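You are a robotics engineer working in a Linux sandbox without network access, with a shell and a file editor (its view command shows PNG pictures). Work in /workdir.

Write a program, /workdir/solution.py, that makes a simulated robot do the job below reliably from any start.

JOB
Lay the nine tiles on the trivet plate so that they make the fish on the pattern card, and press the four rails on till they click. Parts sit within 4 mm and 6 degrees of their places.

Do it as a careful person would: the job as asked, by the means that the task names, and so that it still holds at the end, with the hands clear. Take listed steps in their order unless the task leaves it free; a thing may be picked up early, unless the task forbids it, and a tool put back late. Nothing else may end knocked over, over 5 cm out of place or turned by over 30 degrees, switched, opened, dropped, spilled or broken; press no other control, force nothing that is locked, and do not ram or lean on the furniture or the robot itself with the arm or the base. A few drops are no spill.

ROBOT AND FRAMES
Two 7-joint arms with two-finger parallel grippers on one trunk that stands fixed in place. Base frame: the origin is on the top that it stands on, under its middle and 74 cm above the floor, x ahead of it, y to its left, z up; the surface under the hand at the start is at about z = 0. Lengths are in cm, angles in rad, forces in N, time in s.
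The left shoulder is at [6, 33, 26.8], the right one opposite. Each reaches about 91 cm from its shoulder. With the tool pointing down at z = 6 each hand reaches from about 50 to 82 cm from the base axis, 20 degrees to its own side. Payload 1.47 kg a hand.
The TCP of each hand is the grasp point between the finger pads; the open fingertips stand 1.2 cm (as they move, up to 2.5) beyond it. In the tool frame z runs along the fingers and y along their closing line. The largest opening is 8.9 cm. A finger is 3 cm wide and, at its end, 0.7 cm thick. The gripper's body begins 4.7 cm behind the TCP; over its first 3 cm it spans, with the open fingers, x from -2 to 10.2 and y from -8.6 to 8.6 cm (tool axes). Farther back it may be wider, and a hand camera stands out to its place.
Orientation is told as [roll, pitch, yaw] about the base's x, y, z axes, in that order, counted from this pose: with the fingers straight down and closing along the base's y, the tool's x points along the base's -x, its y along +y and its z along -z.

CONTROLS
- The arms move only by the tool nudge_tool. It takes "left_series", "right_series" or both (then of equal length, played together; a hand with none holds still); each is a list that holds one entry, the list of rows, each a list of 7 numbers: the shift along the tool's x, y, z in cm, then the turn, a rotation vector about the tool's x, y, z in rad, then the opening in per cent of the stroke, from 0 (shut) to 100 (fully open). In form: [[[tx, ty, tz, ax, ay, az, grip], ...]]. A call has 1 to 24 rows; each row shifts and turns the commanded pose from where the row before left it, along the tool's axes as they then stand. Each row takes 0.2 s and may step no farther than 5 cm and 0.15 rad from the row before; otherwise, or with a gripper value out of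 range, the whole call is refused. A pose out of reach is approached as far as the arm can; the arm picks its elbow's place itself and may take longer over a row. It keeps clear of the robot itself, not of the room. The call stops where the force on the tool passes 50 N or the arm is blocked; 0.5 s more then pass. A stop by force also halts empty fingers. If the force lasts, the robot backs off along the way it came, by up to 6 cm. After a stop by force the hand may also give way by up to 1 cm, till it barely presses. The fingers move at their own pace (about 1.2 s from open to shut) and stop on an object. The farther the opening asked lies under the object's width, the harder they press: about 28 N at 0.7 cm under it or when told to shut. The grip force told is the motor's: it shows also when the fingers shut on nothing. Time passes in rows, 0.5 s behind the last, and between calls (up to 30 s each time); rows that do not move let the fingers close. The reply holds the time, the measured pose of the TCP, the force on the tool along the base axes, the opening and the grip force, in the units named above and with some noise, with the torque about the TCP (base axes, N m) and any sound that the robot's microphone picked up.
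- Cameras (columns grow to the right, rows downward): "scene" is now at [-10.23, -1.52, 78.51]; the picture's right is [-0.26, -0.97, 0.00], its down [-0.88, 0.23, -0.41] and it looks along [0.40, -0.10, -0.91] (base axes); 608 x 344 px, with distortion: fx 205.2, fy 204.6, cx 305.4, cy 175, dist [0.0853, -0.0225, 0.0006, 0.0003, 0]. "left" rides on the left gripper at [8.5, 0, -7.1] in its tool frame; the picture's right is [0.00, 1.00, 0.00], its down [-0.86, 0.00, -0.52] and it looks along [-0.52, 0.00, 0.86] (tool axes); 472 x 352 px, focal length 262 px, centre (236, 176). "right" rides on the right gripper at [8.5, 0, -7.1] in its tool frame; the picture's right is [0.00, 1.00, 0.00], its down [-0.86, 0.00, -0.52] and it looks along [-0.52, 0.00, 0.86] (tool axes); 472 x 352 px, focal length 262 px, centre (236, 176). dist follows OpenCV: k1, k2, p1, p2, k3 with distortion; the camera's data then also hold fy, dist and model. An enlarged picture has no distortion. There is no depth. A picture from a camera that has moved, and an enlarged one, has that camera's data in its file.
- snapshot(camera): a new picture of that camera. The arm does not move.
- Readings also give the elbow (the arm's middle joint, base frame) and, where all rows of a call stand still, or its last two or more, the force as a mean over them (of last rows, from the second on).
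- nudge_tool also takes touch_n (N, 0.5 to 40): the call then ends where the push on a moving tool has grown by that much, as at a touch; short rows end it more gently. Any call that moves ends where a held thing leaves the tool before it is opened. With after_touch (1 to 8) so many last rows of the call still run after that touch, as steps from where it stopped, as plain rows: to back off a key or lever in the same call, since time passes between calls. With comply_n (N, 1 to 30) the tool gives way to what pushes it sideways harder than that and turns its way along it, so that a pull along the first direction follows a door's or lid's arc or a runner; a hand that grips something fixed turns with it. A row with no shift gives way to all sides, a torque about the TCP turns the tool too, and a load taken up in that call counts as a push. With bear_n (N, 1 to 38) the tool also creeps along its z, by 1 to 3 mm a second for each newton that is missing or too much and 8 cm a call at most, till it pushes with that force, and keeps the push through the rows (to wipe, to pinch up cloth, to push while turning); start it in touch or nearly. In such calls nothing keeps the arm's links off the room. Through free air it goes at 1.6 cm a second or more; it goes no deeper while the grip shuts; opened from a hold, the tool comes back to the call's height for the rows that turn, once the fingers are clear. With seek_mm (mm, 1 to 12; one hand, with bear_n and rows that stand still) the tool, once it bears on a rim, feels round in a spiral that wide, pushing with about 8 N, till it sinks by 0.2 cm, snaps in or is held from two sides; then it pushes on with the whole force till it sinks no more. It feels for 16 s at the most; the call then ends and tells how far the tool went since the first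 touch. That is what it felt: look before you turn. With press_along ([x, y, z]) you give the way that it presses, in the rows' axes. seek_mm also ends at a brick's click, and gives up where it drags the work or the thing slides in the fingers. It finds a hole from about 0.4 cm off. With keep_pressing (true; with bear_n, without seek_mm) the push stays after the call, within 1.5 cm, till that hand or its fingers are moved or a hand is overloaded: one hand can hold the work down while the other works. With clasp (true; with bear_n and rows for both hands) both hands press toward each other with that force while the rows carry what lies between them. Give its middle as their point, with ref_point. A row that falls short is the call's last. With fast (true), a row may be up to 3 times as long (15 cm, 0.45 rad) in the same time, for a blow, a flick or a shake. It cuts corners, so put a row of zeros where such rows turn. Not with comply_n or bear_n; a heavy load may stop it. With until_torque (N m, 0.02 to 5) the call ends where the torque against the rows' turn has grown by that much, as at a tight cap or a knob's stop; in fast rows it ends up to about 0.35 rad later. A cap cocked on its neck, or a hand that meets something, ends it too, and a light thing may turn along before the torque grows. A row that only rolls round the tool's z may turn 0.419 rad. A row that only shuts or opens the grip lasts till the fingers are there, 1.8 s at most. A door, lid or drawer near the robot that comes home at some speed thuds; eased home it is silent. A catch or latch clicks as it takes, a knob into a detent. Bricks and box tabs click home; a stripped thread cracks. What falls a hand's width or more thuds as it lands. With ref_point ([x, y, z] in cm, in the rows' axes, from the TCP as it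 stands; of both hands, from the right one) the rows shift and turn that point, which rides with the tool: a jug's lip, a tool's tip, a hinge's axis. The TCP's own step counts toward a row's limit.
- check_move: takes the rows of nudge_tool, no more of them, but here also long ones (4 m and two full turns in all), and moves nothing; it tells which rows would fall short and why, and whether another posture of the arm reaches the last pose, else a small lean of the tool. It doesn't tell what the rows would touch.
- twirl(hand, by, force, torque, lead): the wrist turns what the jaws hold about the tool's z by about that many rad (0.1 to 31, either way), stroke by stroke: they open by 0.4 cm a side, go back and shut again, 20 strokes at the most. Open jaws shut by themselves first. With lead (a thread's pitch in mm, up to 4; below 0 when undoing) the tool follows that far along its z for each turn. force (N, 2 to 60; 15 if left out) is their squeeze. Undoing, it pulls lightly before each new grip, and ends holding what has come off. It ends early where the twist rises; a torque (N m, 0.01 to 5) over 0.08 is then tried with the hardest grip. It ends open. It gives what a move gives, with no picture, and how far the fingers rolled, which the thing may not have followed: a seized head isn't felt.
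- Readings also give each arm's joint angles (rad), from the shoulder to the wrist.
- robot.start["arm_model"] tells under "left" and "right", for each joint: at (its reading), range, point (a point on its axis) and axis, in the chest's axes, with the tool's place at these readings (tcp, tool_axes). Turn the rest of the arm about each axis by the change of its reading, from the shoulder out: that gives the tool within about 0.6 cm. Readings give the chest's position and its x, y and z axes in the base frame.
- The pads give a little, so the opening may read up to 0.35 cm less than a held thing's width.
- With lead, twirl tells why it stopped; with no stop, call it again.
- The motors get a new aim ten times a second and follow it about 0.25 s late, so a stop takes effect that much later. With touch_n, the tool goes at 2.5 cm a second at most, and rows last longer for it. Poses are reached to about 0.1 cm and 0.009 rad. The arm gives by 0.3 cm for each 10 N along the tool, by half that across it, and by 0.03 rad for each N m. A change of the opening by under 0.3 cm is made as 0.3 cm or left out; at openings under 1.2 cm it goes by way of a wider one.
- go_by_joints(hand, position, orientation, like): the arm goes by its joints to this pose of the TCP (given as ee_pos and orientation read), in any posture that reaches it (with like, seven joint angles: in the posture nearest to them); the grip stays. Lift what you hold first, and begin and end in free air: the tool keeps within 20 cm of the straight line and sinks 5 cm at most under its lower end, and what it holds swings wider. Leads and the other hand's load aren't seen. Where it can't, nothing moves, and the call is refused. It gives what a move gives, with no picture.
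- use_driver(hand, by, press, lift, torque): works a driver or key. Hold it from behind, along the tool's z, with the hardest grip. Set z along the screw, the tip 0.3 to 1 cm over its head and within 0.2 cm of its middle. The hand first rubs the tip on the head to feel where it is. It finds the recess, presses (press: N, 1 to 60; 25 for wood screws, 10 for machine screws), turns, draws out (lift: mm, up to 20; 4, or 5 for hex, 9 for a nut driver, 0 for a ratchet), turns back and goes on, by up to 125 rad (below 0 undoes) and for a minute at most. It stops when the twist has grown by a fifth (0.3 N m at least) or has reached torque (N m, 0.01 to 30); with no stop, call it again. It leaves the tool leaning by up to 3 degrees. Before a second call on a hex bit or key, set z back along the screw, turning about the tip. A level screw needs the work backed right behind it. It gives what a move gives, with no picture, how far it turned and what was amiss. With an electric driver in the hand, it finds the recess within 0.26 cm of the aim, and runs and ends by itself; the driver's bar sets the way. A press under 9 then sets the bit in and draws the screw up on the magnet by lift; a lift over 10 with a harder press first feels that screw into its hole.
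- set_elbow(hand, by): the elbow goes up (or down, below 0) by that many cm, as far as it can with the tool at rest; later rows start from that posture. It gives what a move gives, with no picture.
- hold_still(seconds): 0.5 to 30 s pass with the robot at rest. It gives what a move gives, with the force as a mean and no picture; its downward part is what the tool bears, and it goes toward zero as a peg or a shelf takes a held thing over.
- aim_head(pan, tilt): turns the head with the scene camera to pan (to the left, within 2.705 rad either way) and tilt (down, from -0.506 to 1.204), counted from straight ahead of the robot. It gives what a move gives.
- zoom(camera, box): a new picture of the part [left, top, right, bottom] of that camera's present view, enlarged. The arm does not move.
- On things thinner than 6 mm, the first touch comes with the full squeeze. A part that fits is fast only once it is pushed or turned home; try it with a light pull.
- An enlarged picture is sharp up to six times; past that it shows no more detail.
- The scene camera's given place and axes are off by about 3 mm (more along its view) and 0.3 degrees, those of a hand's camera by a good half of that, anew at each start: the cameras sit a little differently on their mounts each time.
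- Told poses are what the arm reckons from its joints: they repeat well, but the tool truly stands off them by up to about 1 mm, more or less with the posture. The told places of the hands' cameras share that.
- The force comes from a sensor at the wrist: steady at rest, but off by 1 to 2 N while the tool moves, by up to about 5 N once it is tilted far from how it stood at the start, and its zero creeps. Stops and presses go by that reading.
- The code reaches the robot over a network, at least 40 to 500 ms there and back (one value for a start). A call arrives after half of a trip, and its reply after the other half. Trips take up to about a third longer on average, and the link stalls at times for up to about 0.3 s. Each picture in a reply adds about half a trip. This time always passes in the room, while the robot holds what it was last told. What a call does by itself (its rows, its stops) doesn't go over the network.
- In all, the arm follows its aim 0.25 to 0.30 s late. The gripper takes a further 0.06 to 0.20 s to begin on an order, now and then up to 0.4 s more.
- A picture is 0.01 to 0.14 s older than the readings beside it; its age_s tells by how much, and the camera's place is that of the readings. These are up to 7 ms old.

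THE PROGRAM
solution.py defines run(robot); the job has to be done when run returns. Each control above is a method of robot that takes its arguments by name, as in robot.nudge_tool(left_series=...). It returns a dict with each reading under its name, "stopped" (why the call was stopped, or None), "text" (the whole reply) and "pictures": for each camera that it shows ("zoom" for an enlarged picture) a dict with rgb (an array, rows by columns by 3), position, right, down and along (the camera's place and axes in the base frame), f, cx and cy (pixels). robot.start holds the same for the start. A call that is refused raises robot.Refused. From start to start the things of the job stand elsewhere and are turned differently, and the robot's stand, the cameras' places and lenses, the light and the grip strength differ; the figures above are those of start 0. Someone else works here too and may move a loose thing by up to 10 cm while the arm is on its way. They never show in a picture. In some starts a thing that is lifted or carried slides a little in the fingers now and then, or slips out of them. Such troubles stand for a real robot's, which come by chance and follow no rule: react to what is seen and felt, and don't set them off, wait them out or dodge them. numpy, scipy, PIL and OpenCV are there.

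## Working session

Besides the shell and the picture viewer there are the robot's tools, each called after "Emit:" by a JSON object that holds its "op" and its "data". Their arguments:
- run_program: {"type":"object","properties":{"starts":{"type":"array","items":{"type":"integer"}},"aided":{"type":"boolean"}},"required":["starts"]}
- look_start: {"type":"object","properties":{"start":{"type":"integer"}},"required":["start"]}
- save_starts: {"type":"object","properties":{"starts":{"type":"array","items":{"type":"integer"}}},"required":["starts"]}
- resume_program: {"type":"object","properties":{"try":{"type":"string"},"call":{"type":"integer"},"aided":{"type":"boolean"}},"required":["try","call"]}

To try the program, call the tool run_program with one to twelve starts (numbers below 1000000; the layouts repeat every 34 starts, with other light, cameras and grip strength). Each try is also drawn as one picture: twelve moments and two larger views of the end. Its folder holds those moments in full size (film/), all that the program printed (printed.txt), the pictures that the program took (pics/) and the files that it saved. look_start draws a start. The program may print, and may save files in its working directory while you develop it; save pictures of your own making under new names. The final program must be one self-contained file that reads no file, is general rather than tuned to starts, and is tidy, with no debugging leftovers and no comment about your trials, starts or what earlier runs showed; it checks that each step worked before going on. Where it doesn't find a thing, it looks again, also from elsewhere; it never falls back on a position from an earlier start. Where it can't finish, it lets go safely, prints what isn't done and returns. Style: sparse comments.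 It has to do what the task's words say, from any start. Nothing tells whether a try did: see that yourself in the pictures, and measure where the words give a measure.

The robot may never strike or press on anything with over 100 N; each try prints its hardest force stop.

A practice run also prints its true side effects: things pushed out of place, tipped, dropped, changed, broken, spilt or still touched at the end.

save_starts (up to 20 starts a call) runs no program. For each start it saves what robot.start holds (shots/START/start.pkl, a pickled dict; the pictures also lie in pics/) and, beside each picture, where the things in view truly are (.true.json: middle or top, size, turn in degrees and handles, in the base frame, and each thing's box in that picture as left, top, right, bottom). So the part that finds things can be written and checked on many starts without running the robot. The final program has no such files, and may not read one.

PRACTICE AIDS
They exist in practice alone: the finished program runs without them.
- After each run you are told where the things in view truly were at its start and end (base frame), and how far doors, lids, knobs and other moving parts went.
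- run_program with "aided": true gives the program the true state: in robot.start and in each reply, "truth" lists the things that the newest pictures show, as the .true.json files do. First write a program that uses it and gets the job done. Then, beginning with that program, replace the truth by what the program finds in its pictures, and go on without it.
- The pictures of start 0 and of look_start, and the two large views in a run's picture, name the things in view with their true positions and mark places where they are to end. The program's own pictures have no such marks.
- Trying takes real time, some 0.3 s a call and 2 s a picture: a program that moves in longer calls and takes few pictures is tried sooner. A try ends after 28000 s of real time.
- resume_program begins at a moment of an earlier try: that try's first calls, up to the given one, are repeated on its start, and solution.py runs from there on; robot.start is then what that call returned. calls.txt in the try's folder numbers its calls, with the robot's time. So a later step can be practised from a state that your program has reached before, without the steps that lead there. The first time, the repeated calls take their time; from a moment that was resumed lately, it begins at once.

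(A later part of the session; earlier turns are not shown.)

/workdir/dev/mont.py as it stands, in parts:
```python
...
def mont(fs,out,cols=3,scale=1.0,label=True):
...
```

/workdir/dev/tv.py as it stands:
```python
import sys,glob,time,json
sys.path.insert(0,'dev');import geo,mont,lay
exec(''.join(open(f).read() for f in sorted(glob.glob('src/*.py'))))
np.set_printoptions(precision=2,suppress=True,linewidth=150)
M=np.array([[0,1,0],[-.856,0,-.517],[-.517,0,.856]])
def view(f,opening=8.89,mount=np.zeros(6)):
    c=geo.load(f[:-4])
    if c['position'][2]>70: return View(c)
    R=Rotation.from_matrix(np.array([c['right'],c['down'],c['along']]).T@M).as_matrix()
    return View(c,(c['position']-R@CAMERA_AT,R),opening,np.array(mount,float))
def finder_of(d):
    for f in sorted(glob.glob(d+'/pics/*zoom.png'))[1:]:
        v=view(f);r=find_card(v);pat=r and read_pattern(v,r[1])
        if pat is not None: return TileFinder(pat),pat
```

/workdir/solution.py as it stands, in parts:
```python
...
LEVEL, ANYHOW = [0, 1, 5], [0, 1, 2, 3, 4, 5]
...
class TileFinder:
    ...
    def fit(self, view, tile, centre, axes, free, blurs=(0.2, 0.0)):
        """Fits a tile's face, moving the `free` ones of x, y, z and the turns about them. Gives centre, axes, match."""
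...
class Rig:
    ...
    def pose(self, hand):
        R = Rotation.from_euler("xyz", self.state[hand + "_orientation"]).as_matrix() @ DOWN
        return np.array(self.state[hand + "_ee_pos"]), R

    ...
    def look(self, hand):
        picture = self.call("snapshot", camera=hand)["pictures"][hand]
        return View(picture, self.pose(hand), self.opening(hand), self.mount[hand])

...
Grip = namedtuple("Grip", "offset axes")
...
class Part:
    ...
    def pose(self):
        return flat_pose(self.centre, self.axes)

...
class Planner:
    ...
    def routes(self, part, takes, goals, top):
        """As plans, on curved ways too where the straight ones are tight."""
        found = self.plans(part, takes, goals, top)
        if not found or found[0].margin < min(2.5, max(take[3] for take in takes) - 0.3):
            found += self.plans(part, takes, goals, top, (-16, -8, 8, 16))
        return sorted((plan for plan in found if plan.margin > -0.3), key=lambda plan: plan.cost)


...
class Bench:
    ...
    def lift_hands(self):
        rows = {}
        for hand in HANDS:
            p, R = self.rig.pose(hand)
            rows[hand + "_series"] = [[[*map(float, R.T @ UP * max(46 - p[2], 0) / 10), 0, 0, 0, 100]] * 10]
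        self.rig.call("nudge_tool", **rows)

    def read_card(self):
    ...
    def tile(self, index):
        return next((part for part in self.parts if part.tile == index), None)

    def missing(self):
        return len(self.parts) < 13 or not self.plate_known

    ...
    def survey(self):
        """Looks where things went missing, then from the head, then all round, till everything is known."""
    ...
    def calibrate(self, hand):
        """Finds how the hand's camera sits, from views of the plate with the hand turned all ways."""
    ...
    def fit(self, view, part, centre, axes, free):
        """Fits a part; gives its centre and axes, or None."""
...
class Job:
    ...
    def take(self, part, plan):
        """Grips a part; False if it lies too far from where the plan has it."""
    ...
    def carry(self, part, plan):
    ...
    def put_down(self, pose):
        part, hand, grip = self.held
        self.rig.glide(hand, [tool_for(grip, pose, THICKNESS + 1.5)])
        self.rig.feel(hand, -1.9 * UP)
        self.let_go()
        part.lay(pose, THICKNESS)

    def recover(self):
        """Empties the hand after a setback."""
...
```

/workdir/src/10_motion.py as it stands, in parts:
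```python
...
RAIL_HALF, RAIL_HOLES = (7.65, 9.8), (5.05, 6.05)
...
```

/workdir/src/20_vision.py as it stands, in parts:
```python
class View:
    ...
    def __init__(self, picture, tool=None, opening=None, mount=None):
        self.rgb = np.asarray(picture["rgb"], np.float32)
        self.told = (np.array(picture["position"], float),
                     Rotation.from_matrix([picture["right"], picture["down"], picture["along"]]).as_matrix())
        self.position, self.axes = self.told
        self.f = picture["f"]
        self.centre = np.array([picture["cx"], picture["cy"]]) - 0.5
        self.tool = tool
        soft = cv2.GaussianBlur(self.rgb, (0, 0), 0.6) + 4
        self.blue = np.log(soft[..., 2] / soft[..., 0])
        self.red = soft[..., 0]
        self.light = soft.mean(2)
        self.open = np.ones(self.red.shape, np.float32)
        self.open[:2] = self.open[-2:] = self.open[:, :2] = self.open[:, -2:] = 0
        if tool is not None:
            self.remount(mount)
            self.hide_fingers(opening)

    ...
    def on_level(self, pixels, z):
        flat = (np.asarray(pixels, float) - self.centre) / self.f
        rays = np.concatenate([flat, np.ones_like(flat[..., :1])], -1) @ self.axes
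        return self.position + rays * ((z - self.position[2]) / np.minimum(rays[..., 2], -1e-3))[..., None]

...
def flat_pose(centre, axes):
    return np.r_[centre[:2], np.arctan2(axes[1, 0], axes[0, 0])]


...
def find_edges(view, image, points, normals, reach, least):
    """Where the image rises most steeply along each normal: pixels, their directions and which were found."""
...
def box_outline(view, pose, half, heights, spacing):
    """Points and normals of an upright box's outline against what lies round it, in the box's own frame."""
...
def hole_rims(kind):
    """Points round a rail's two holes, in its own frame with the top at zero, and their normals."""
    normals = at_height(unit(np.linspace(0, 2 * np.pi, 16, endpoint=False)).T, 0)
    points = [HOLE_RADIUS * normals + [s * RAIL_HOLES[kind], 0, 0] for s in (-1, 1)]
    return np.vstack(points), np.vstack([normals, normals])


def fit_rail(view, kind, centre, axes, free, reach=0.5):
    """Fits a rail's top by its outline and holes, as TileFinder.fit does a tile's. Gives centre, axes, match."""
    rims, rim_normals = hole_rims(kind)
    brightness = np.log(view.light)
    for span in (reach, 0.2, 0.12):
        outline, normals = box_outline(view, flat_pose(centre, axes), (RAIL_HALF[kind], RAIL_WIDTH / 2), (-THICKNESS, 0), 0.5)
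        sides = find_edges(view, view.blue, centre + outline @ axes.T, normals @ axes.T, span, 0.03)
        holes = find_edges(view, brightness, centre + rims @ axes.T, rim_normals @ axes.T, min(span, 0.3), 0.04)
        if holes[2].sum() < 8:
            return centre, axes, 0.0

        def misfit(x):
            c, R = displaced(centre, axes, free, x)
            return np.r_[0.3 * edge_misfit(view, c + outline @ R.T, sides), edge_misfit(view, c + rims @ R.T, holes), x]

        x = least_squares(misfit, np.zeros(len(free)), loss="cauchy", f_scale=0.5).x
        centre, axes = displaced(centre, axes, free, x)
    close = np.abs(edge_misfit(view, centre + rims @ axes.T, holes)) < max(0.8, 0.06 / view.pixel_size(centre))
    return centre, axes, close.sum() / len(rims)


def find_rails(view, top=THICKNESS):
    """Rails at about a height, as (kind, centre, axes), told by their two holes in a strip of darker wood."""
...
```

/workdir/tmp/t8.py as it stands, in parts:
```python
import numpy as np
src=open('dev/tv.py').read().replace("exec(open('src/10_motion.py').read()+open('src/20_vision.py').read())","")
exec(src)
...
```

```bash
cd /workdir; grep -n "" runs/012_start13/printed.txt | sed -n 1,135p | cut -c1-150 | sed 's/DEV//'
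```

```text
1: head survey 13 True
2: plan 4 None left 0.3 4.9 0 t 16.6
3: mount left 4 [-0.2266  0.1419  0.3582 -0.0023 -0.0048 -0.0007] [ 37.89  -15.716  -1.618]
4: refind 0.97 [ 16.46 -11.26   1.14] [0.2 0.3]
5: gripped 4.99 27.1 [ 0.02 -0.06  0.09]
6: held 0.9 [0.08 0.04 0.07] [-0.08  0.43 -0.18]
7: plate [-0.028 -0.007  0.001] [69. 28.]
8: touch True 0.02 -0.41 [-0.3, 0.4, 0.8]
9:     settle [-0.03  0.1  -0.01] [-0.02  0.09 -0.09]
10:     settle [-0.04 -0.02 -0.03] [-0.02  0.09 -0.09]
11:     settle [ 0.03 -0.07  0.04] [ 0.26 -0.09  0.31]
12:     settle [0.03 0.04 0.  ] [ 0.26 -0.09  0.31]
13: plate [ 0.011 -0.037 -0.   ] [90. 30.]
14:   tile 4 0.97 [-0.   0.4 -0.3]
15: plan 1 None left 0.9 6.7 0 t 60.6
16: refind 0.99 [36.79 29.88  1.2 ] [-0.3  0.7]
17: gripped 4.99 27.6 [ 0.03 -0.06  0.04]
18: held 0.93 [ 0.02  0.12 -0.02] [-0.46 -0.57 -0.04]
19: plate [ 0.01  -0.058 -0.002] [46. 31.]
20: touch True 0.07 -0.45 [-0.5, 0.3, 0.6]
21:     settle [-0.08  0.08 -0.01] [ 0.1  -0.07  0.08]
22:     settle [ 0.04 -0.05 -0.02] [ 0.1  -0.07  0.08]
23:     settle [0.01 0.05 0.06] [ 0.1  -0.07  0.08]
24:     settle [-0.03 -0.   -0.03] [-0.41 -0.04 -0.38]
25: plate [0.008 0.044 0.001] [67. 50.]
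26:   tile 1 0.96 [ 0.1 -0.2  0. ]
27:   tile 4 0.98 [ 0.  -1.4  0.1]
28: plan 3 None right 0.7 7.8 0 t 90.8
29: mount right 4 [ 0.0081 -0.0431 -0.1019 -0.0022 -0.0022  0.0002] [ 37.929 -15.83   -1.614]
30: refind 0.99 [ 34.11 -41.78   1.07] [0.6 0.1]
31: gripped 4.99 27.0 [-0.01  0.11  0.07]
32: setback a part is not in the fingers 125.5
33: head survey 13 True
34: plan 3 None right 0.5 7.8 0 t 130.3
35: refind 0.99 [ 35.06 -31.27   1.14] [ 0.3 -0. ]
36: gripped 4.99 27.2 [0.04 0.02 0.07]
37: held 0.98 [-0.18 -0.05  0.19] [-0.05  0.8  -0.25]
38: plate [ 0.07   0.009 -0.004] [55. 26.]
39: touch True -0.05 -0.36 [-0.3, -0.2, 0.3]
40:     settle [-0.03 -0.   -0.05] [0.01 0.23 0.23]
41:     settle [ 0.07 -0.   -0.01] [0.01 0.17 0.12]
42:     settle [-0.03  0.01 -0.01] [-0.02 -0.34 -0.35]
43:     settle [-0.05  0.02  0.06] [0.   0.12 0.12]
44: plate [-0.035  0.013 -0.002] [89. 37.]
45:   tile 4 0.98 [ 0.9 -0.3  0.2]
46:   tile 3 0.99 [-0.9  0.5  0. ]
47: plan 5 None left 0.4 4.5 0 t 158.7
48: refind 0.99 [ 26.97 -34.3    1.22] [ 0.6 -0.5]
49: gripped 4.99 27.0 [-0.02  0.04 -0.02]
50: setback a part is not in the fingers 179.7
51: head survey 13 True
52: plan 5 None left 0.3 4.5 0 t 187.3
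53: refind 0.99 [ 26.85 -34.05   1.12] [ 0.4 -0.3]
54: gripped 4.99 26.8 [ 0.04 -0.02 -0.04]
55: held 0.97 [ 0.1   0.09 -0.01] [-0.48  0.03  0.14]
56: plate [-0.322 -0.122  0.004] [74. 44.]
57: touch False -0.02 -0.53 [0.2, 0.2, 2.4]
58:     settle [-0.04  0.03 -0.15] [-0.04 -0.19 -0.21]
59:     settle [ 0.    0.04 -0.13] [-0.03  0.21  0.31]
60:     settle [ 0.    0.06 -0.07] [-0.02  0.32 -0.15]
61:     settle [ 0.03 -0.02  0.03] [-0.05 -0.31  0.31]
62: plate [0.043 0.014 0.   ] [97. 52.]
63:   tile 4 0.96 [-1.1 -0.8 -0. ]
64:   tile 3 0.96 [-1.6  0.4  0.1]
65:   tile 5 0.99 [ 0.9 -0.4 -0. ]
66: plan 7 None right 0.6 7.8 0 t 215.7
67: refind 0.99 [32.97 17.35  1.12] [-0.1 -0.1]
68: gripped 4.99 27.2 [ 0.11 -0.01  0.11]
69: held 0.99 [-0.2  -0.01  0.17] [-0.21  0.59 -0.35]
70: plate [0.217 0.135 0.003] [28. 48.]
71: touch True 0.36 0.03 [-0.5, -0.2, 0.1]
72:     settle [-0.08 -0.01 -0.07] [0.34 0.12 0.1 ]
73:     settle [0.02 0.04 0.09] [-0.19 -0.03  0.1 ]
74:     settle [ 0.03 -0.05 -0.02] [0.22 0.07 0.22]
75:     settle [-0.06  0.02  0.01] [-0.19  0.03 -0.41]
76: plate [-0.     0.022  0.003] [27. 54.]
77:   tile 7 0.99 [-0.7  0.4 -0.2]
78:   tile 1 0.99 [ 0.3  1.4 -0.1]
79:   tile 4 0.99 [-1.   1.1 -0.2]
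80:   tile 3 0.99 [-1.5  0.8 -0.2]
81: plan 0 None left 0.4 3.9 0 t 250.5
82: refind 0.97 [ 13.84 -19.71   1.13] [ 0.1 -0.1]
83: gripped 4.99 27.1 [ 0.08 -0.04  0.03]
84: held 0.97 [-0.05  0.02  0.02] [-0.6  -0.84 -0.05]
85: plate [ 0.082 -0.149 -0.013] [79. 37.]
86: touch True 0.46 -0.02 [0.3, 0.5, 0.4]
87:     settle [ 0.02  0.03 -0.02] [ 0.15  0.08 -0.11]
88: plate [-0.066  0.022  0.003] [94. 58.]
89:   tile 7 0.98 [-0.2 -1.   0.9]
90:   tile 1 0.98 [ 0.4  0.5 -0.4]
91:   tile 0 0.97 [-0.  -0.3 -0.2]
92:   tile 3 0.98 [-1.6 -0.7 -0.4]
93:   tile 5 0.96 [ 0.7 -0.5 -0. ]
94: plan 2 None right 0.8 7.2 0 t 278.8
95: refind 0.99 [16.74 16.03  1.16] [0.  0.1]
96: gripped 4.99 26.7 [0.05 0.   0.04]
97: held 0.97 [-0.12 -0.07  0.05] [ 0.64  0.03 -0.15]
98: plate [0.029 0.073 0.   ] [12. 17.]
99: touch True 0.51 0.06 [-0.4, -0.2, 0.2]
100:     settle [-0.04 -0.02 -0.03] [-0.32 -0.04 -0.04]
101:     settle [ 0.05 -0.03 -0.03] [ 0.14 -0.    0.48]
102:     settle [-0.05  0.06  0.  ] [ 0.14 -0.06  0.02]
103:     settle [ 0.07 -0.05  0.09] [ 0.26 -0.07  0.02]
104: plate [-0.043 -0.034  0.005] [41. 33.]
105:   tile 7 0.99 [-0.4 -0.7  0.7]
106:   tile 1 0.99 [-0.4  0.3 -0.3]
107:   tile 4 0.98 [-0.7 -0.4  0.7]
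108:   tile 2 0.99 [ 0.8  0.2 -0.3]
109:   tile 5 0.99 [ 0.8 -0.6 -0.1]
110: plan 6 None right 0.9 3.8 0 t 312.4
111: refind 0.99 [ 54.21 -45.37   1.14] [-0.1  0.1]
112: gripped 4.99 26.9 [ 0.04 -0.07 -0.02]
113: setback a part is not in the fingers 326.6
114: head survey 13 True
115: plan 6 None right 2.1 3.5 0 t 331.4
116: refind 0.99 [ 51.27 -37.09   1.8 ] [-16.5   0. ]
117: staging [ 51.3 -37.1   1.8] [ 33.  -39.    1.6] right 3.8 0.25
118: refind 0.99 [ 51.28 -37.08   1.8 ] [-16.5  -0. ]
119: gripped 4.99 27.6 [ 0.06  0.02 -0.04]
120: plan 6 None right 1.2 7.1 0 t 357.9
121: refind 0.99 [ 33.05 -39.19   1.12] [ 0.1 -0.2]
122: gripped 4.99 27.2 [-0.01 -0.08  0.  ]
123: held 0.98 [-0.27 -0.02  0.04] [-0.06  0.06 -0.06]
124: plate [ 0.116  0.046 -0.004] [61. 27.]
125: touch True 0.47 0.01 [-0.3, 0.0, 0.0]
126:     settle [-0.02 -0.04 -0.03] [ 0.11 -0.06 -0.14]
127:     settle [-0.03 -0.07  0.04] [0.07 0.45 0.32]
128:     settle [-0.01  0.08  0.01] [ 0.16 -0.07 -0.08]
129:     settle [-0.03 -0.03 -0.03] [-0.47 -0.03 -0.2 ]
130: plate [-0.034  0.     0.003] [94. 47.]
131:   tile 7 0.99 [ 0.6 -0.5  0.1]
132:   tile 1 0.99 [-0.8  1.  -0.2]
133:   tile 0 0.99 [-1.3  0.9  0.4]
134:   tile 3 0.99 [-2.   0.8  0.4]
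135:   tile 6 0.99 [-0.4  0.6  0.3]
```

```bash
cd /workdir; grep -n "" runs/012_start13/printed.txt | sed -n 136,200p | cut -c1-330 | sed 's/DEV//'; grep -c "not in the fingers" runs/012_start13/printed.txt;  grep -c "gripped" runs/012_start13/printed.txt; grep -n snapshot runs/012_start13/calls.txt | awk '$2>370 && $2<520' | tr '\n' ';'; ls runs/012_start13/pics/*.png | sed -n 48,72p | xargs -n1 basename | tr '\n' ' '
```

```text
136: plan 8 None left 0.5 5.1 0 t 385.2
137: refind 0.98 [18.17  6.09  1.13] [0.1 0.1]
138: gripped 4.99 27.2 [-0.05 -0.06 -0.06]
139: held 0.95 [ 0.05  0.05 -0.07] [-0.   -0.2  -0.05]
140: plate [-0.168 -0.029 -0.001] [20. 31.]
141: touch True 0.58 0.01 [-0.1, 0.2, 0.2]
142:     settle [-0.03  0.03  0.01] [-0.15 -0.11 -0.14]
143:     settle [ 0.04  0.05 -0.04] [ 0.49 -0.03 -0.19]
144:     settle [-0.   -0.04  0.05] [ 0.03 -0.01  0.32]
145:     settle [-0.03  0.05  0.03] [ 0.03 -0.01 -0.25]
146: plate [0.006 0.015 0.001] [42. 51.]
147:   tile 7 0.98 [-1.3 -0.1 -0.2]
148:   tile 1 0.99 [-0.1  1.4 -0.6]
149:   tile 4 0.98 [-0.6  1.2 -0.2]
150:   tile 8 0.97 [0.2 0.5 0.9]
151:   tile 2 0.98 [0.9 1.6 0.4]
152:   tile 5 0.99 [1.3 1.4 0.4]
153: plan None 0 left 0.4 8.0 0 t 416.4
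154: refind 0.53 [47.2  17.58  1.51] [2.2 0. ]
155: staging [47.2 17.6  1.5] [39.  24.   6.7] left 7.5 0.0
156: refind 0.84 [47.12 17.51  1.36] [-1.1  0. ]
157: plan None 0 left 0.4 8.0 0 t 426.3
158: refind 0.53 [47.16 17.57  1.51] [2.2 0. ]
159: staging [47.2 17.6  1.5] [39.  24.   6.7] left 7.6 0.0
160: refind 0.84 [47.12 17.53  1.38] [-1.1  0. ]
161: plan None 0 left 0.4 8.0 0 t 437.8
162: setback a part is not where it was seen 442.9
163: head survey 13 True
164: plan None 0 right 0.4 4.3 0 t 445.5
165: refind 0.78 [ 48.32 -37.61   1.4 ] [-1.4 -0. ]
166: gripped 2.11 26.9 [-0.01 -0.04  0.07]
167: setback a part is not in the fingers 463.9
168: head survey 12 True
169: plan None 0 left 0.4 8.0 0 t 507.4
170: refind 0.47 [47.16 17.59  1.46] [-2.1 -0. ]
171: gripped 2.11 27.0 [-0.   -0.03  0.09]
172: held 0.78 [0.15 0.04 0.02] [ 0.   -0.54 -0.29]
173: plate [ 0.031 -0.08   0.003] [ 3. 24.]
174: setback the plate is not where it was seen 523.7
175: head survey 12 True
176: staging [38.5 -7.1  3.2] [33.   6.   4.7] right 7.6 0.0
177: refind 0.91 [38.62 -7.22  3.43] [-1.4  0. ]
178: gripped 2.11 28.0 [-0.02  0.06 -0.04]
179: plan None 0 right 0.3 8.0 0 t 600.3
180: refind 0.72 [33.12  5.92  1.47] [-1.8 -0. ]
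181: gripped 2.09 27.3 [ 0.01 -0.01  0.07]
182: held 1.0 [ 0.18  0.06 -0.07] [ 0.   -0.62 -0.09]
183: plate [0.087 0.114 0.005] [ 3. 20.]
184: setback the plate is not where it was seen 615.2
185: head survey 12 True
186: plan None 0 left 21.4 8.0 0 t 668.1
187: refind 1.0 [38.25 -6.98  2.5 ] [ 2.4 -0. ]
188: staging [38.2 -7.   2.5] [33.   6.   7.8] right 11.5 0.5
189: setback a part is not where it was seen 691.9
190: head survey 12 True
191: plan None 0 left 21.6 8.0 0 t 740.7
192: refind 1.0 [38.24 -6.95  2.45] [ 2.5 -0. ]
193: staging [38.2 -6.9  2.5] [33.   6.   4.7] right 5.3 0.25
194: setback a part is not where it was seen 762.3
195: head survey 12 True
196: plan None 0 left 21.6 8.0 0 t 809.1
197: refind 1.0 [38.26 -6.97  2.47] [ 2.3 -0. ]
198: staging [38.3 -7.   2.5] [33.   6.   4.7] right 5.3 0.25
199: setback a part is not where it was seen 831.6
200: head survey 12 True
5
41
238:238 374.4 s snapshot;248:248 385.2 s snapshot;254:254 395.2 s snapshot;259:259 406.0 s snapshot;269:269 416.5 s snapshot;272:272 419.9 s snapshot;275:275 426.3 s snapshot;278:278 431.5 s snapshot;281:281 437.8 s snapshot;284:284 442.9 s snapshot;286:286 445.6 s snapshot;292:292 456.6 s snapshot;301:301 468.2 s snapshot;304:304 474.3 s snapshot;313:313 478.9 s snapshot;315:315 480.9 s snapshot;318:318 485.3 s snapshot;322:322 490.2 s snapshot;326:326 495.0 s snapshot;328:328 496.8 s snapshot;332:332 503.8 s snapshot;334:334 505.4 s snapshot;336:336 507.4 s snapshot;341:341 513.4 s snapshot;1165_right.png 1168_right.png 1180_right.png 1183_right.png 1194_right.png 1197_right.png 1208_right.png 1211_right.png 1222_right.png 1225_right.png 1236_right.png 1240_right.png 1251_right.png 1254_right.png 1265_right.png 1268_right.png 126_right.png 1279_right.png 1282_right.png 133_left.png 146_left.png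 150_left.png 156_left.png 168_left.png 174_right.png 
```

```bash
cd /workdir; python - <<'E'
import glob,sys,cv2
sys.path.insert(0,'dev');import mont
F=sorted(glob.glob('runs/012_start13/pics/*t.png'),key=lambda f:int(f.split('/')[-1].split('_')[0]))
F=[f for f in F if 280<int(f.split('/')[-1].split('_')[0])<420]
print([f.split('/')[-1][:-4] for f in F])
mont.mont(F[:24],'tmp/m.png',6,0.55)
E
```

```text
['286_right', '292_left', '298_left', '308_left', '311_left', '315_left', '318_left', '321_left', '324_left', '327_left', '333_right', '342_right', '355_right', '357_right', '360_right', '364_right', '368_right', '370_right', '375_left', '377_left', '379_left', '384_left', '389_left', '395_left', '397_left', '411_right', '413_right', '416_right']
```

View /workdir/tmp/m.png

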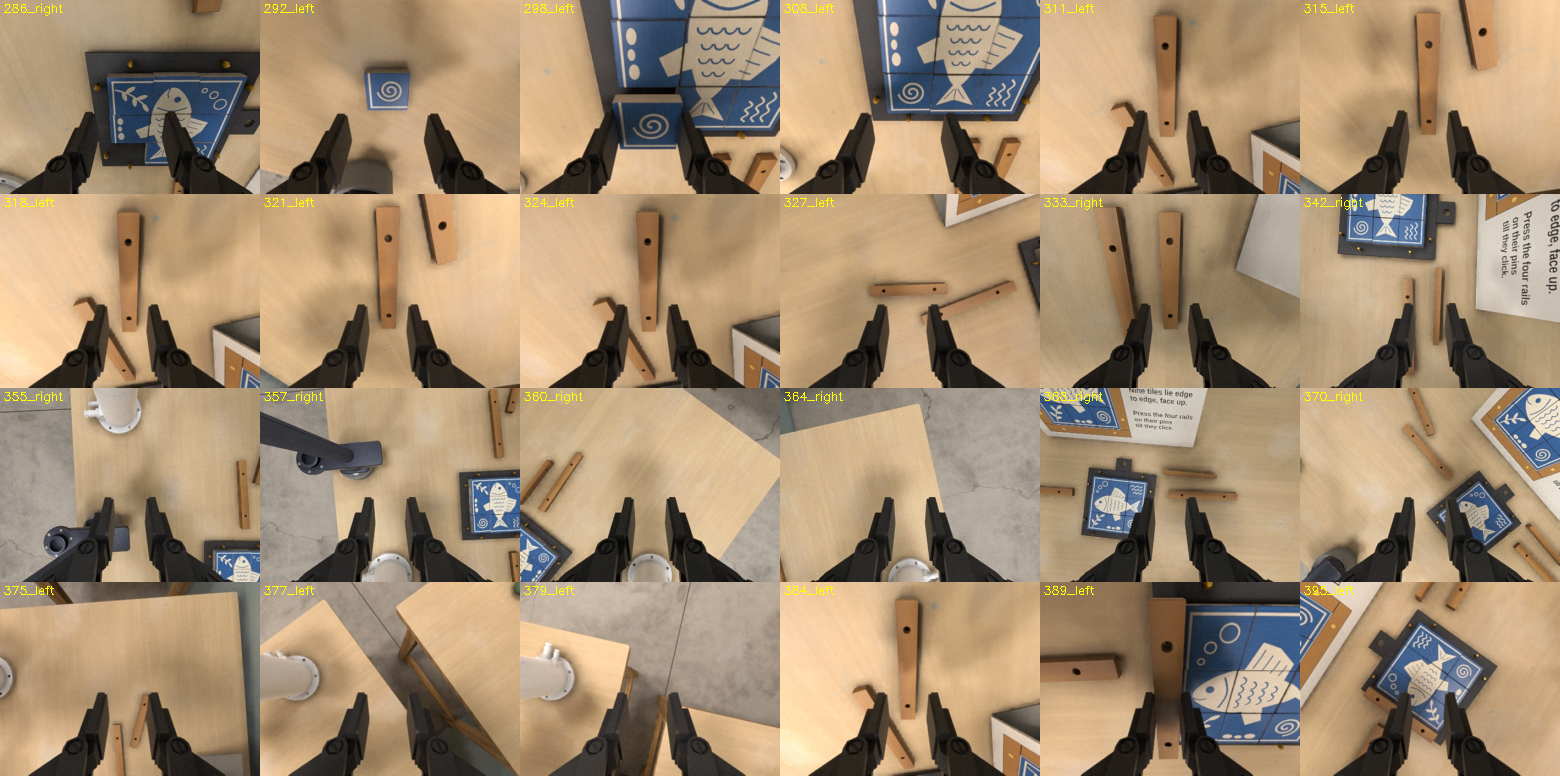

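```bash
cd /workdir; cat > dev/e6.py <<'E'


def run(robot):
    job=Job(robot);b=job.bench;rig=job.rig
    b.lift_hands();b.read_card();b.survey();b.calibrate("left")
    spots=[np.array([24,2,0.]),np.array([36,32,0.])]
    for i in range(12):
        try:
            if b.missing(): b.survey()
            part=b.tile(1)
            goal=max(spots,key=lambda s:np.linalg.norm(s[:2]-part.centre[:2])).copy();goal[2]=part.pose[2]
            if goal[0]<30: goal[:2]=[26,0]
            takes=[t for t in job.takes(part,1.0,False) if t[0]=="left"]
            plan=b.planner.routes(part,takes,[goal],1.2)[0]
            if not job.take(part,plan): continue
            job.carry(part,plan)
            _,hand,grip=job.held
            view=rig.look(hand);p,R=view.tool;axes=R@grip.axes.T
            c,a,m=b.finder.fit(view,1,p-axes@grip.offset,axes,ANYHOW,(0.3,0.15,0))
            seen=Grip(a.T@(p-c),a.T@R)
            print("held",round(m,2),(seen.offset-grip.offset).round(2),np.degrees(Rotation.from_matrix(seen.axes@grip.axes.T).as_rotvec()).round(1))
            job.put_down(goal)
        except Setback as e:
            print("SETBACK",e,rig.reply["stopped"],rig.pose("left")[0]);job.recover()
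E
cat src/*.py dev/e6.py | grep -v '# DEV$' > solution.py
```

```text
(no output)
```

Emit:
{"op": "run_program", "data": {"starts": [13]}}

```text
start 13: the program ran to its end; ended at 269 s after 169 calls; force stops 0; side effects: none; picture: runs/013_start13/film.png
truly, at the start (base frame, cm): trivet plate middle [39.8, -15.9, 1.0], turned -93.0 degrees; sgraffito tile middle [13.9, -19.7, 0.6], turned -136.0 degrees; sgraffito tile middle [36.8, 29.8, 0.6], turned 133.0 degrees; sgraffito tile middle [16.8, 16.0, 0.6], turned 105.0 degrees; sgraffito tile middle [34.1, -41.8, 0.6], turned 104.0 degrees; sgraffito tile middle [16.6, -11.3, 0.6], turned -66.0 degrees; sgraffito tile middle [27.0, -34.4, 0.6], turned -93.0 degrees; sgraffito tile middle [54.2, -45.3, 0.6], turned -7.0 degrees; sgraffito tile middle [33.1, 17.4, 0.6], turned 162.0 degrees; sgraffito tile middle [18.3, 6.0, 0.6], turned -149.0 degrees; long rail middle [40.5, 7.3, 0.6], turned -90.0 degrees; short rail middle [47.2, 17.5, 0.6], turned 161.0 degrees; long rail middle [42.4, -39.6, 0.6], turned -88.0 degrees; short rail middle [48.3, -37.6, 0.6], turned 3.0 degrees; pattern card middle [65.9, -14.9, 13.3], turned -91.0 degrees
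truly, at the end (base frame, cm): trivet plate middle [39.8, -15.9, 1.0], turned -93.0 degrees; sgraffito tile middle [13.9, -19.7, 0.6], turned -136.0 degrees; sgraffito tile middle [26.0, -0.1, 0.6], turned 146.0 degrees; sgraffito tile middle [16.8, 16.0, 0.6], turned 105.0 degrees; sgraffito tile middle [34.1, -41.8, 0.6], turned 104.0 degrees; sgraffito tile middle [16.6, -11.3, 0.6], turned -66.0 degrees; sgraffito tile middle [27.0, -34.4, 0.6], turned -93.0 degrees; sgraffito tile middle [54.2, -45.3, 0.6], turned -7.0 degrees; sgraffito tile middle [33.1, 17.4, 0.6], turned 162.0 degrees; sgraffito tile middle [18.3, 6.0, 0.6], turned -149.0 degrees; long rail middle [40.5, 7.3, 0.6], turned -90.0 degrees; short rail middle [47.2, 17.5, 0.6], turned 161.0 degrees; long rail middle [42.4, -39.6, 0.6], turned -88.0 degrees; short rail middle [48.3, -37.6, 0.6], turned 3.0 degrees; pattern card middle [65.9, -14.9, 13.3], turned -91.0 degrees
held 0.93 [-0.06  0.08 -0.08] [0.1 0.6 0.3]
held 0.96 [-0.12 -0.1  -0.1 ] [-0.3 -0.2  0.3]
held 0.97 [-0.15 -0.04 -0.12] [-0.4 -1.   0.6]
held 0.96 [-0.12 -0.05 -0.05] [-0.3 -0.6  0.1]
held 0.97 [-0.13 -0.04 -0.11] [-0.3 -0.8  0.6]
held 0.96 [-0.13 -0.02 -0.01] [-0.   0.  -0.1]
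held 0.97 [-0.12 -0.15 -0.2 ] [-0.5 -1.1  0.8]
held 0.96 [-0.09 -0.09 -0.07] [ 0.5  0.7 -0.2]
held 0.97 [-0.08 -0.04 -0.1 ] [-0.3 -0.8  0.4]
held 0.96 [-0.07 -0.07  0.07] [ 0.4  0.2 -0. ]
SETBACK a part is not in the fingers stopped in row 9 (left hand): the held thing left the tool; the commanded pose is now the measured one [32.66 21.46  5.61]
held 0.97 [-0.12  0.06  0.06] [0.4 0.  0.1]
```

```bash
cd /workdir; python - <<'E'
import cv2,sys,numpy as np
sys.path.insert(0,'dev');import mont
d='runs/012_start13/pics/'
def c(f,x,y,w=100,h=75,s=4): return cv2.resize(cv2.imread(d+f+'.png')[y:y+h,x:x+w],None,fx=s,fy=s,interpolation=cv2.INTER_CUBIC)
mont.mont([c('021_left',95,25),c('021_left',130,170),c('286_right',150,85),c('286_right',330,90),
c('389_left',195,65),c('389_left',195,250),c('315_left',185,50),c('315_left',185,190),
c('311_left',205,15),c('308_left',125,150),c('342_right',200,130),c('342_right',200,210)],'tmp/m.png',4)
E
```

```text
(no output)
```

View /workdir/tmp/m.png

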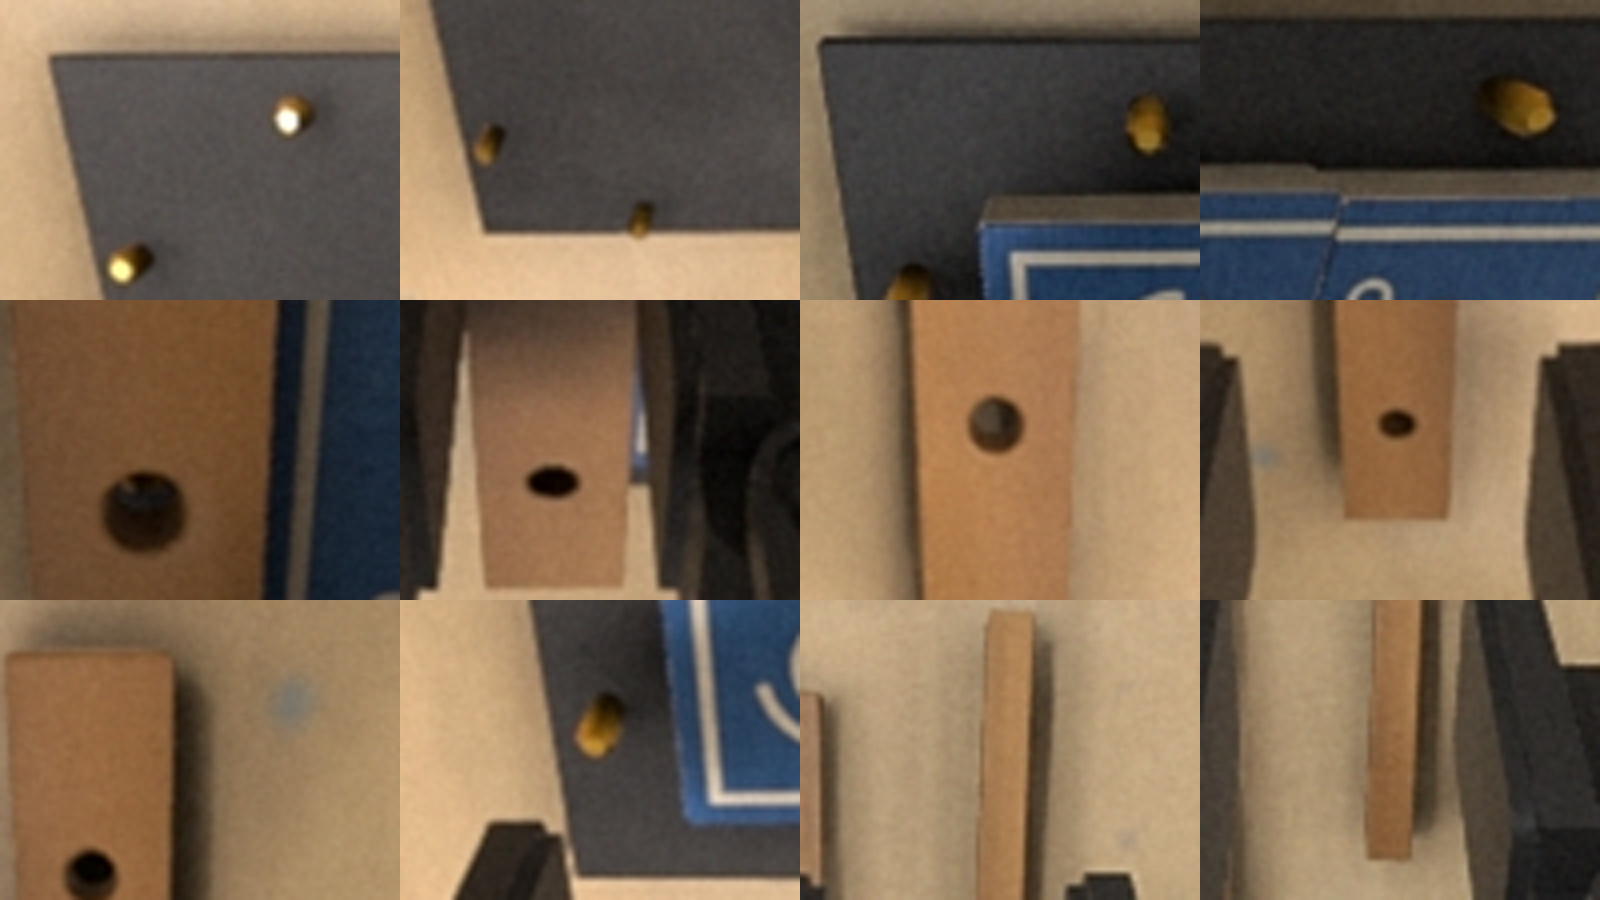

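```bash
cd /workdir; python - <<'E'
s=open('src/20_vision.py').read()
s=s.replace("        self.light = soft.mean(2)\n","        self.light = soft.mean(2)\n        self.cool = 1.55 * soft[..., 2] - soft[..., 0]\n")
s=s.replace("    brightness = np.log(view.light)\n","")
s=s.replace("find_edges(view, view.blue, centre + outline @ axes.T, normals @ axes.T, span, 0.03)","find_edges(view, view.cool, centre + outline @ axes.T, normals @ axes.T, span, 2.5)")
s=s.replace("find_edges(view, brightness, centre + rims @ axes.T, rim_normals @ axes.T, min(span, 0.3), 0.04)","find_edges(view, view.red, centre + rims @ axes.T, rim_normals @ axes.T, min(span, 0.3), 4)")
open('src/20_vision.py','w').write(s)
E
cat > tmp/t10.py <<'E'
exec(open('dev/tv.py').read())
MO={'left':[-0.2266,0.1419,0.3582,-0.0023,-0.0048,-0.0007],'right':[0.0081,-0.0431,-0.1019,-0.0022,-0.0022,0.0002]}
d='runs/012_start13/pics/'
for f in ['311_left','315_left','333_right','384_left','1165_right','1168_right','327_left','368_right']:
    v=view(d+f+'.png',3.2,MO[f.split('_')[1]])
    for kind,c,a in find_rails(v):
        rims,rn=hole_rims(kind);out,on=box_outline(v,flat_pose(c,a),(RAIL_HALF[kind],1.05),(-1.2,0),0.3)
        H=find_edges(v,v.red,c+rims@a.T,rn@a.T,.2,4);S=find_edges(v,v.cool,c+out@a.T,on@a.T,.3,2.5)
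        o=''
        for k in(0,1):
            sl=slice(16*k,16*k+16);g=H[2][sl];P=(v.on_level(H[0][sl][g],1.2)-c)@a
            r=least_squares(lambda x:np.linalg.norm(P[:,:2]-x[:2],axis=1)-x[2],[P[:,0].mean(),0,.35],loss='cauchy',f_scale=.03).x;o+=f' hole{r.round(3)}'
        for n in([1,0,0],[-1,0,0],[0,1,0],[0,-1,0]):
            g=S[2]&(on@n>.5)
            if g.sum(): P=(v.on_level(S[0][g],1.2+out[g,2])-c)@a;o+=f" {np.median(P@n):.2f}{'b' if out[g,2][0]<0 else 't'}"
            else: o+=' -'
        c2,a2,m=fit_rail(v,kind,c,a,[0,1,2,4,5])
        print(f,kind,'eye',((v.position-c)@a).round(0),o,'| z %.2f pitch %.1f m %.2f'%(c2[2],np.degrees(a2[2,0]),m))
E
python tmp/t10.py
```

```text
311_left 0 eye [-8.  0. 15.]  hole[-5.04 -0.01  0.34] hole[ 5.03 -0.02  0.32] 7.62t 7.70b 1.13t 1.06t | z 1.33 pitch -1.1 m 1.00
315_left 0 eye [ 9. -0. 14.]  hole[-5.04 -0.02  0.33] hole[ 5.04 -0.01  0.36] 7.69b 7.64t 1.11t 1.06t | z 1.35 pitch 1.1 m 1.00
333_right 0 eye [ 8. -0. 15.]  hole[-5.03  0.02  0.33] hole[5.04 0.01 0.36] 7.70b 7.65t 1.05t 1.11t | z 1.36 pitch 1.3 m 1.00
384_left 0 eye [-8.  0. 15.]  hole[-5.04 -0.01  0.34] hole[ 5.   -0.02  0.32] 7.60t 7.69b 1.12t 1.05t | z 1.29 pitch -1.1 m 1.00
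1165_right 1 eye [ 9.  0. 15.]  hole[-6.03  0.01  0.32] hole[6.05 0.01 0.36] - 9.81t 1.06t 1.12t | z 1.54 pitch 2.3 m 1.00
1168_right 1 eye [ 8. -0. 16.]  hole[-6.04  0.02  0.33] hole[6.05 0.01 0.36] - 9.83t 1.06t 1.12t | z 1.49 pitch 2.0 m 1.00
327_left 0 eye [ 0. -0. 28.]  hole[-5.02 -0.04  0.29] hole[ 5.04 -0.04  0.3 ] 7.68t 7.68t 1.13t 1.08t | z 1.23 pitch 0.9 m 0.69
368_right 1 eye [-10.   3.  41.]  hole[-6.   -0.    0.28] hole[ 6.03 -0.04  0.29] 9.81t 9.84t 1.09b 1.06t | z 1.10 pitch 0.2 m 1.00
```

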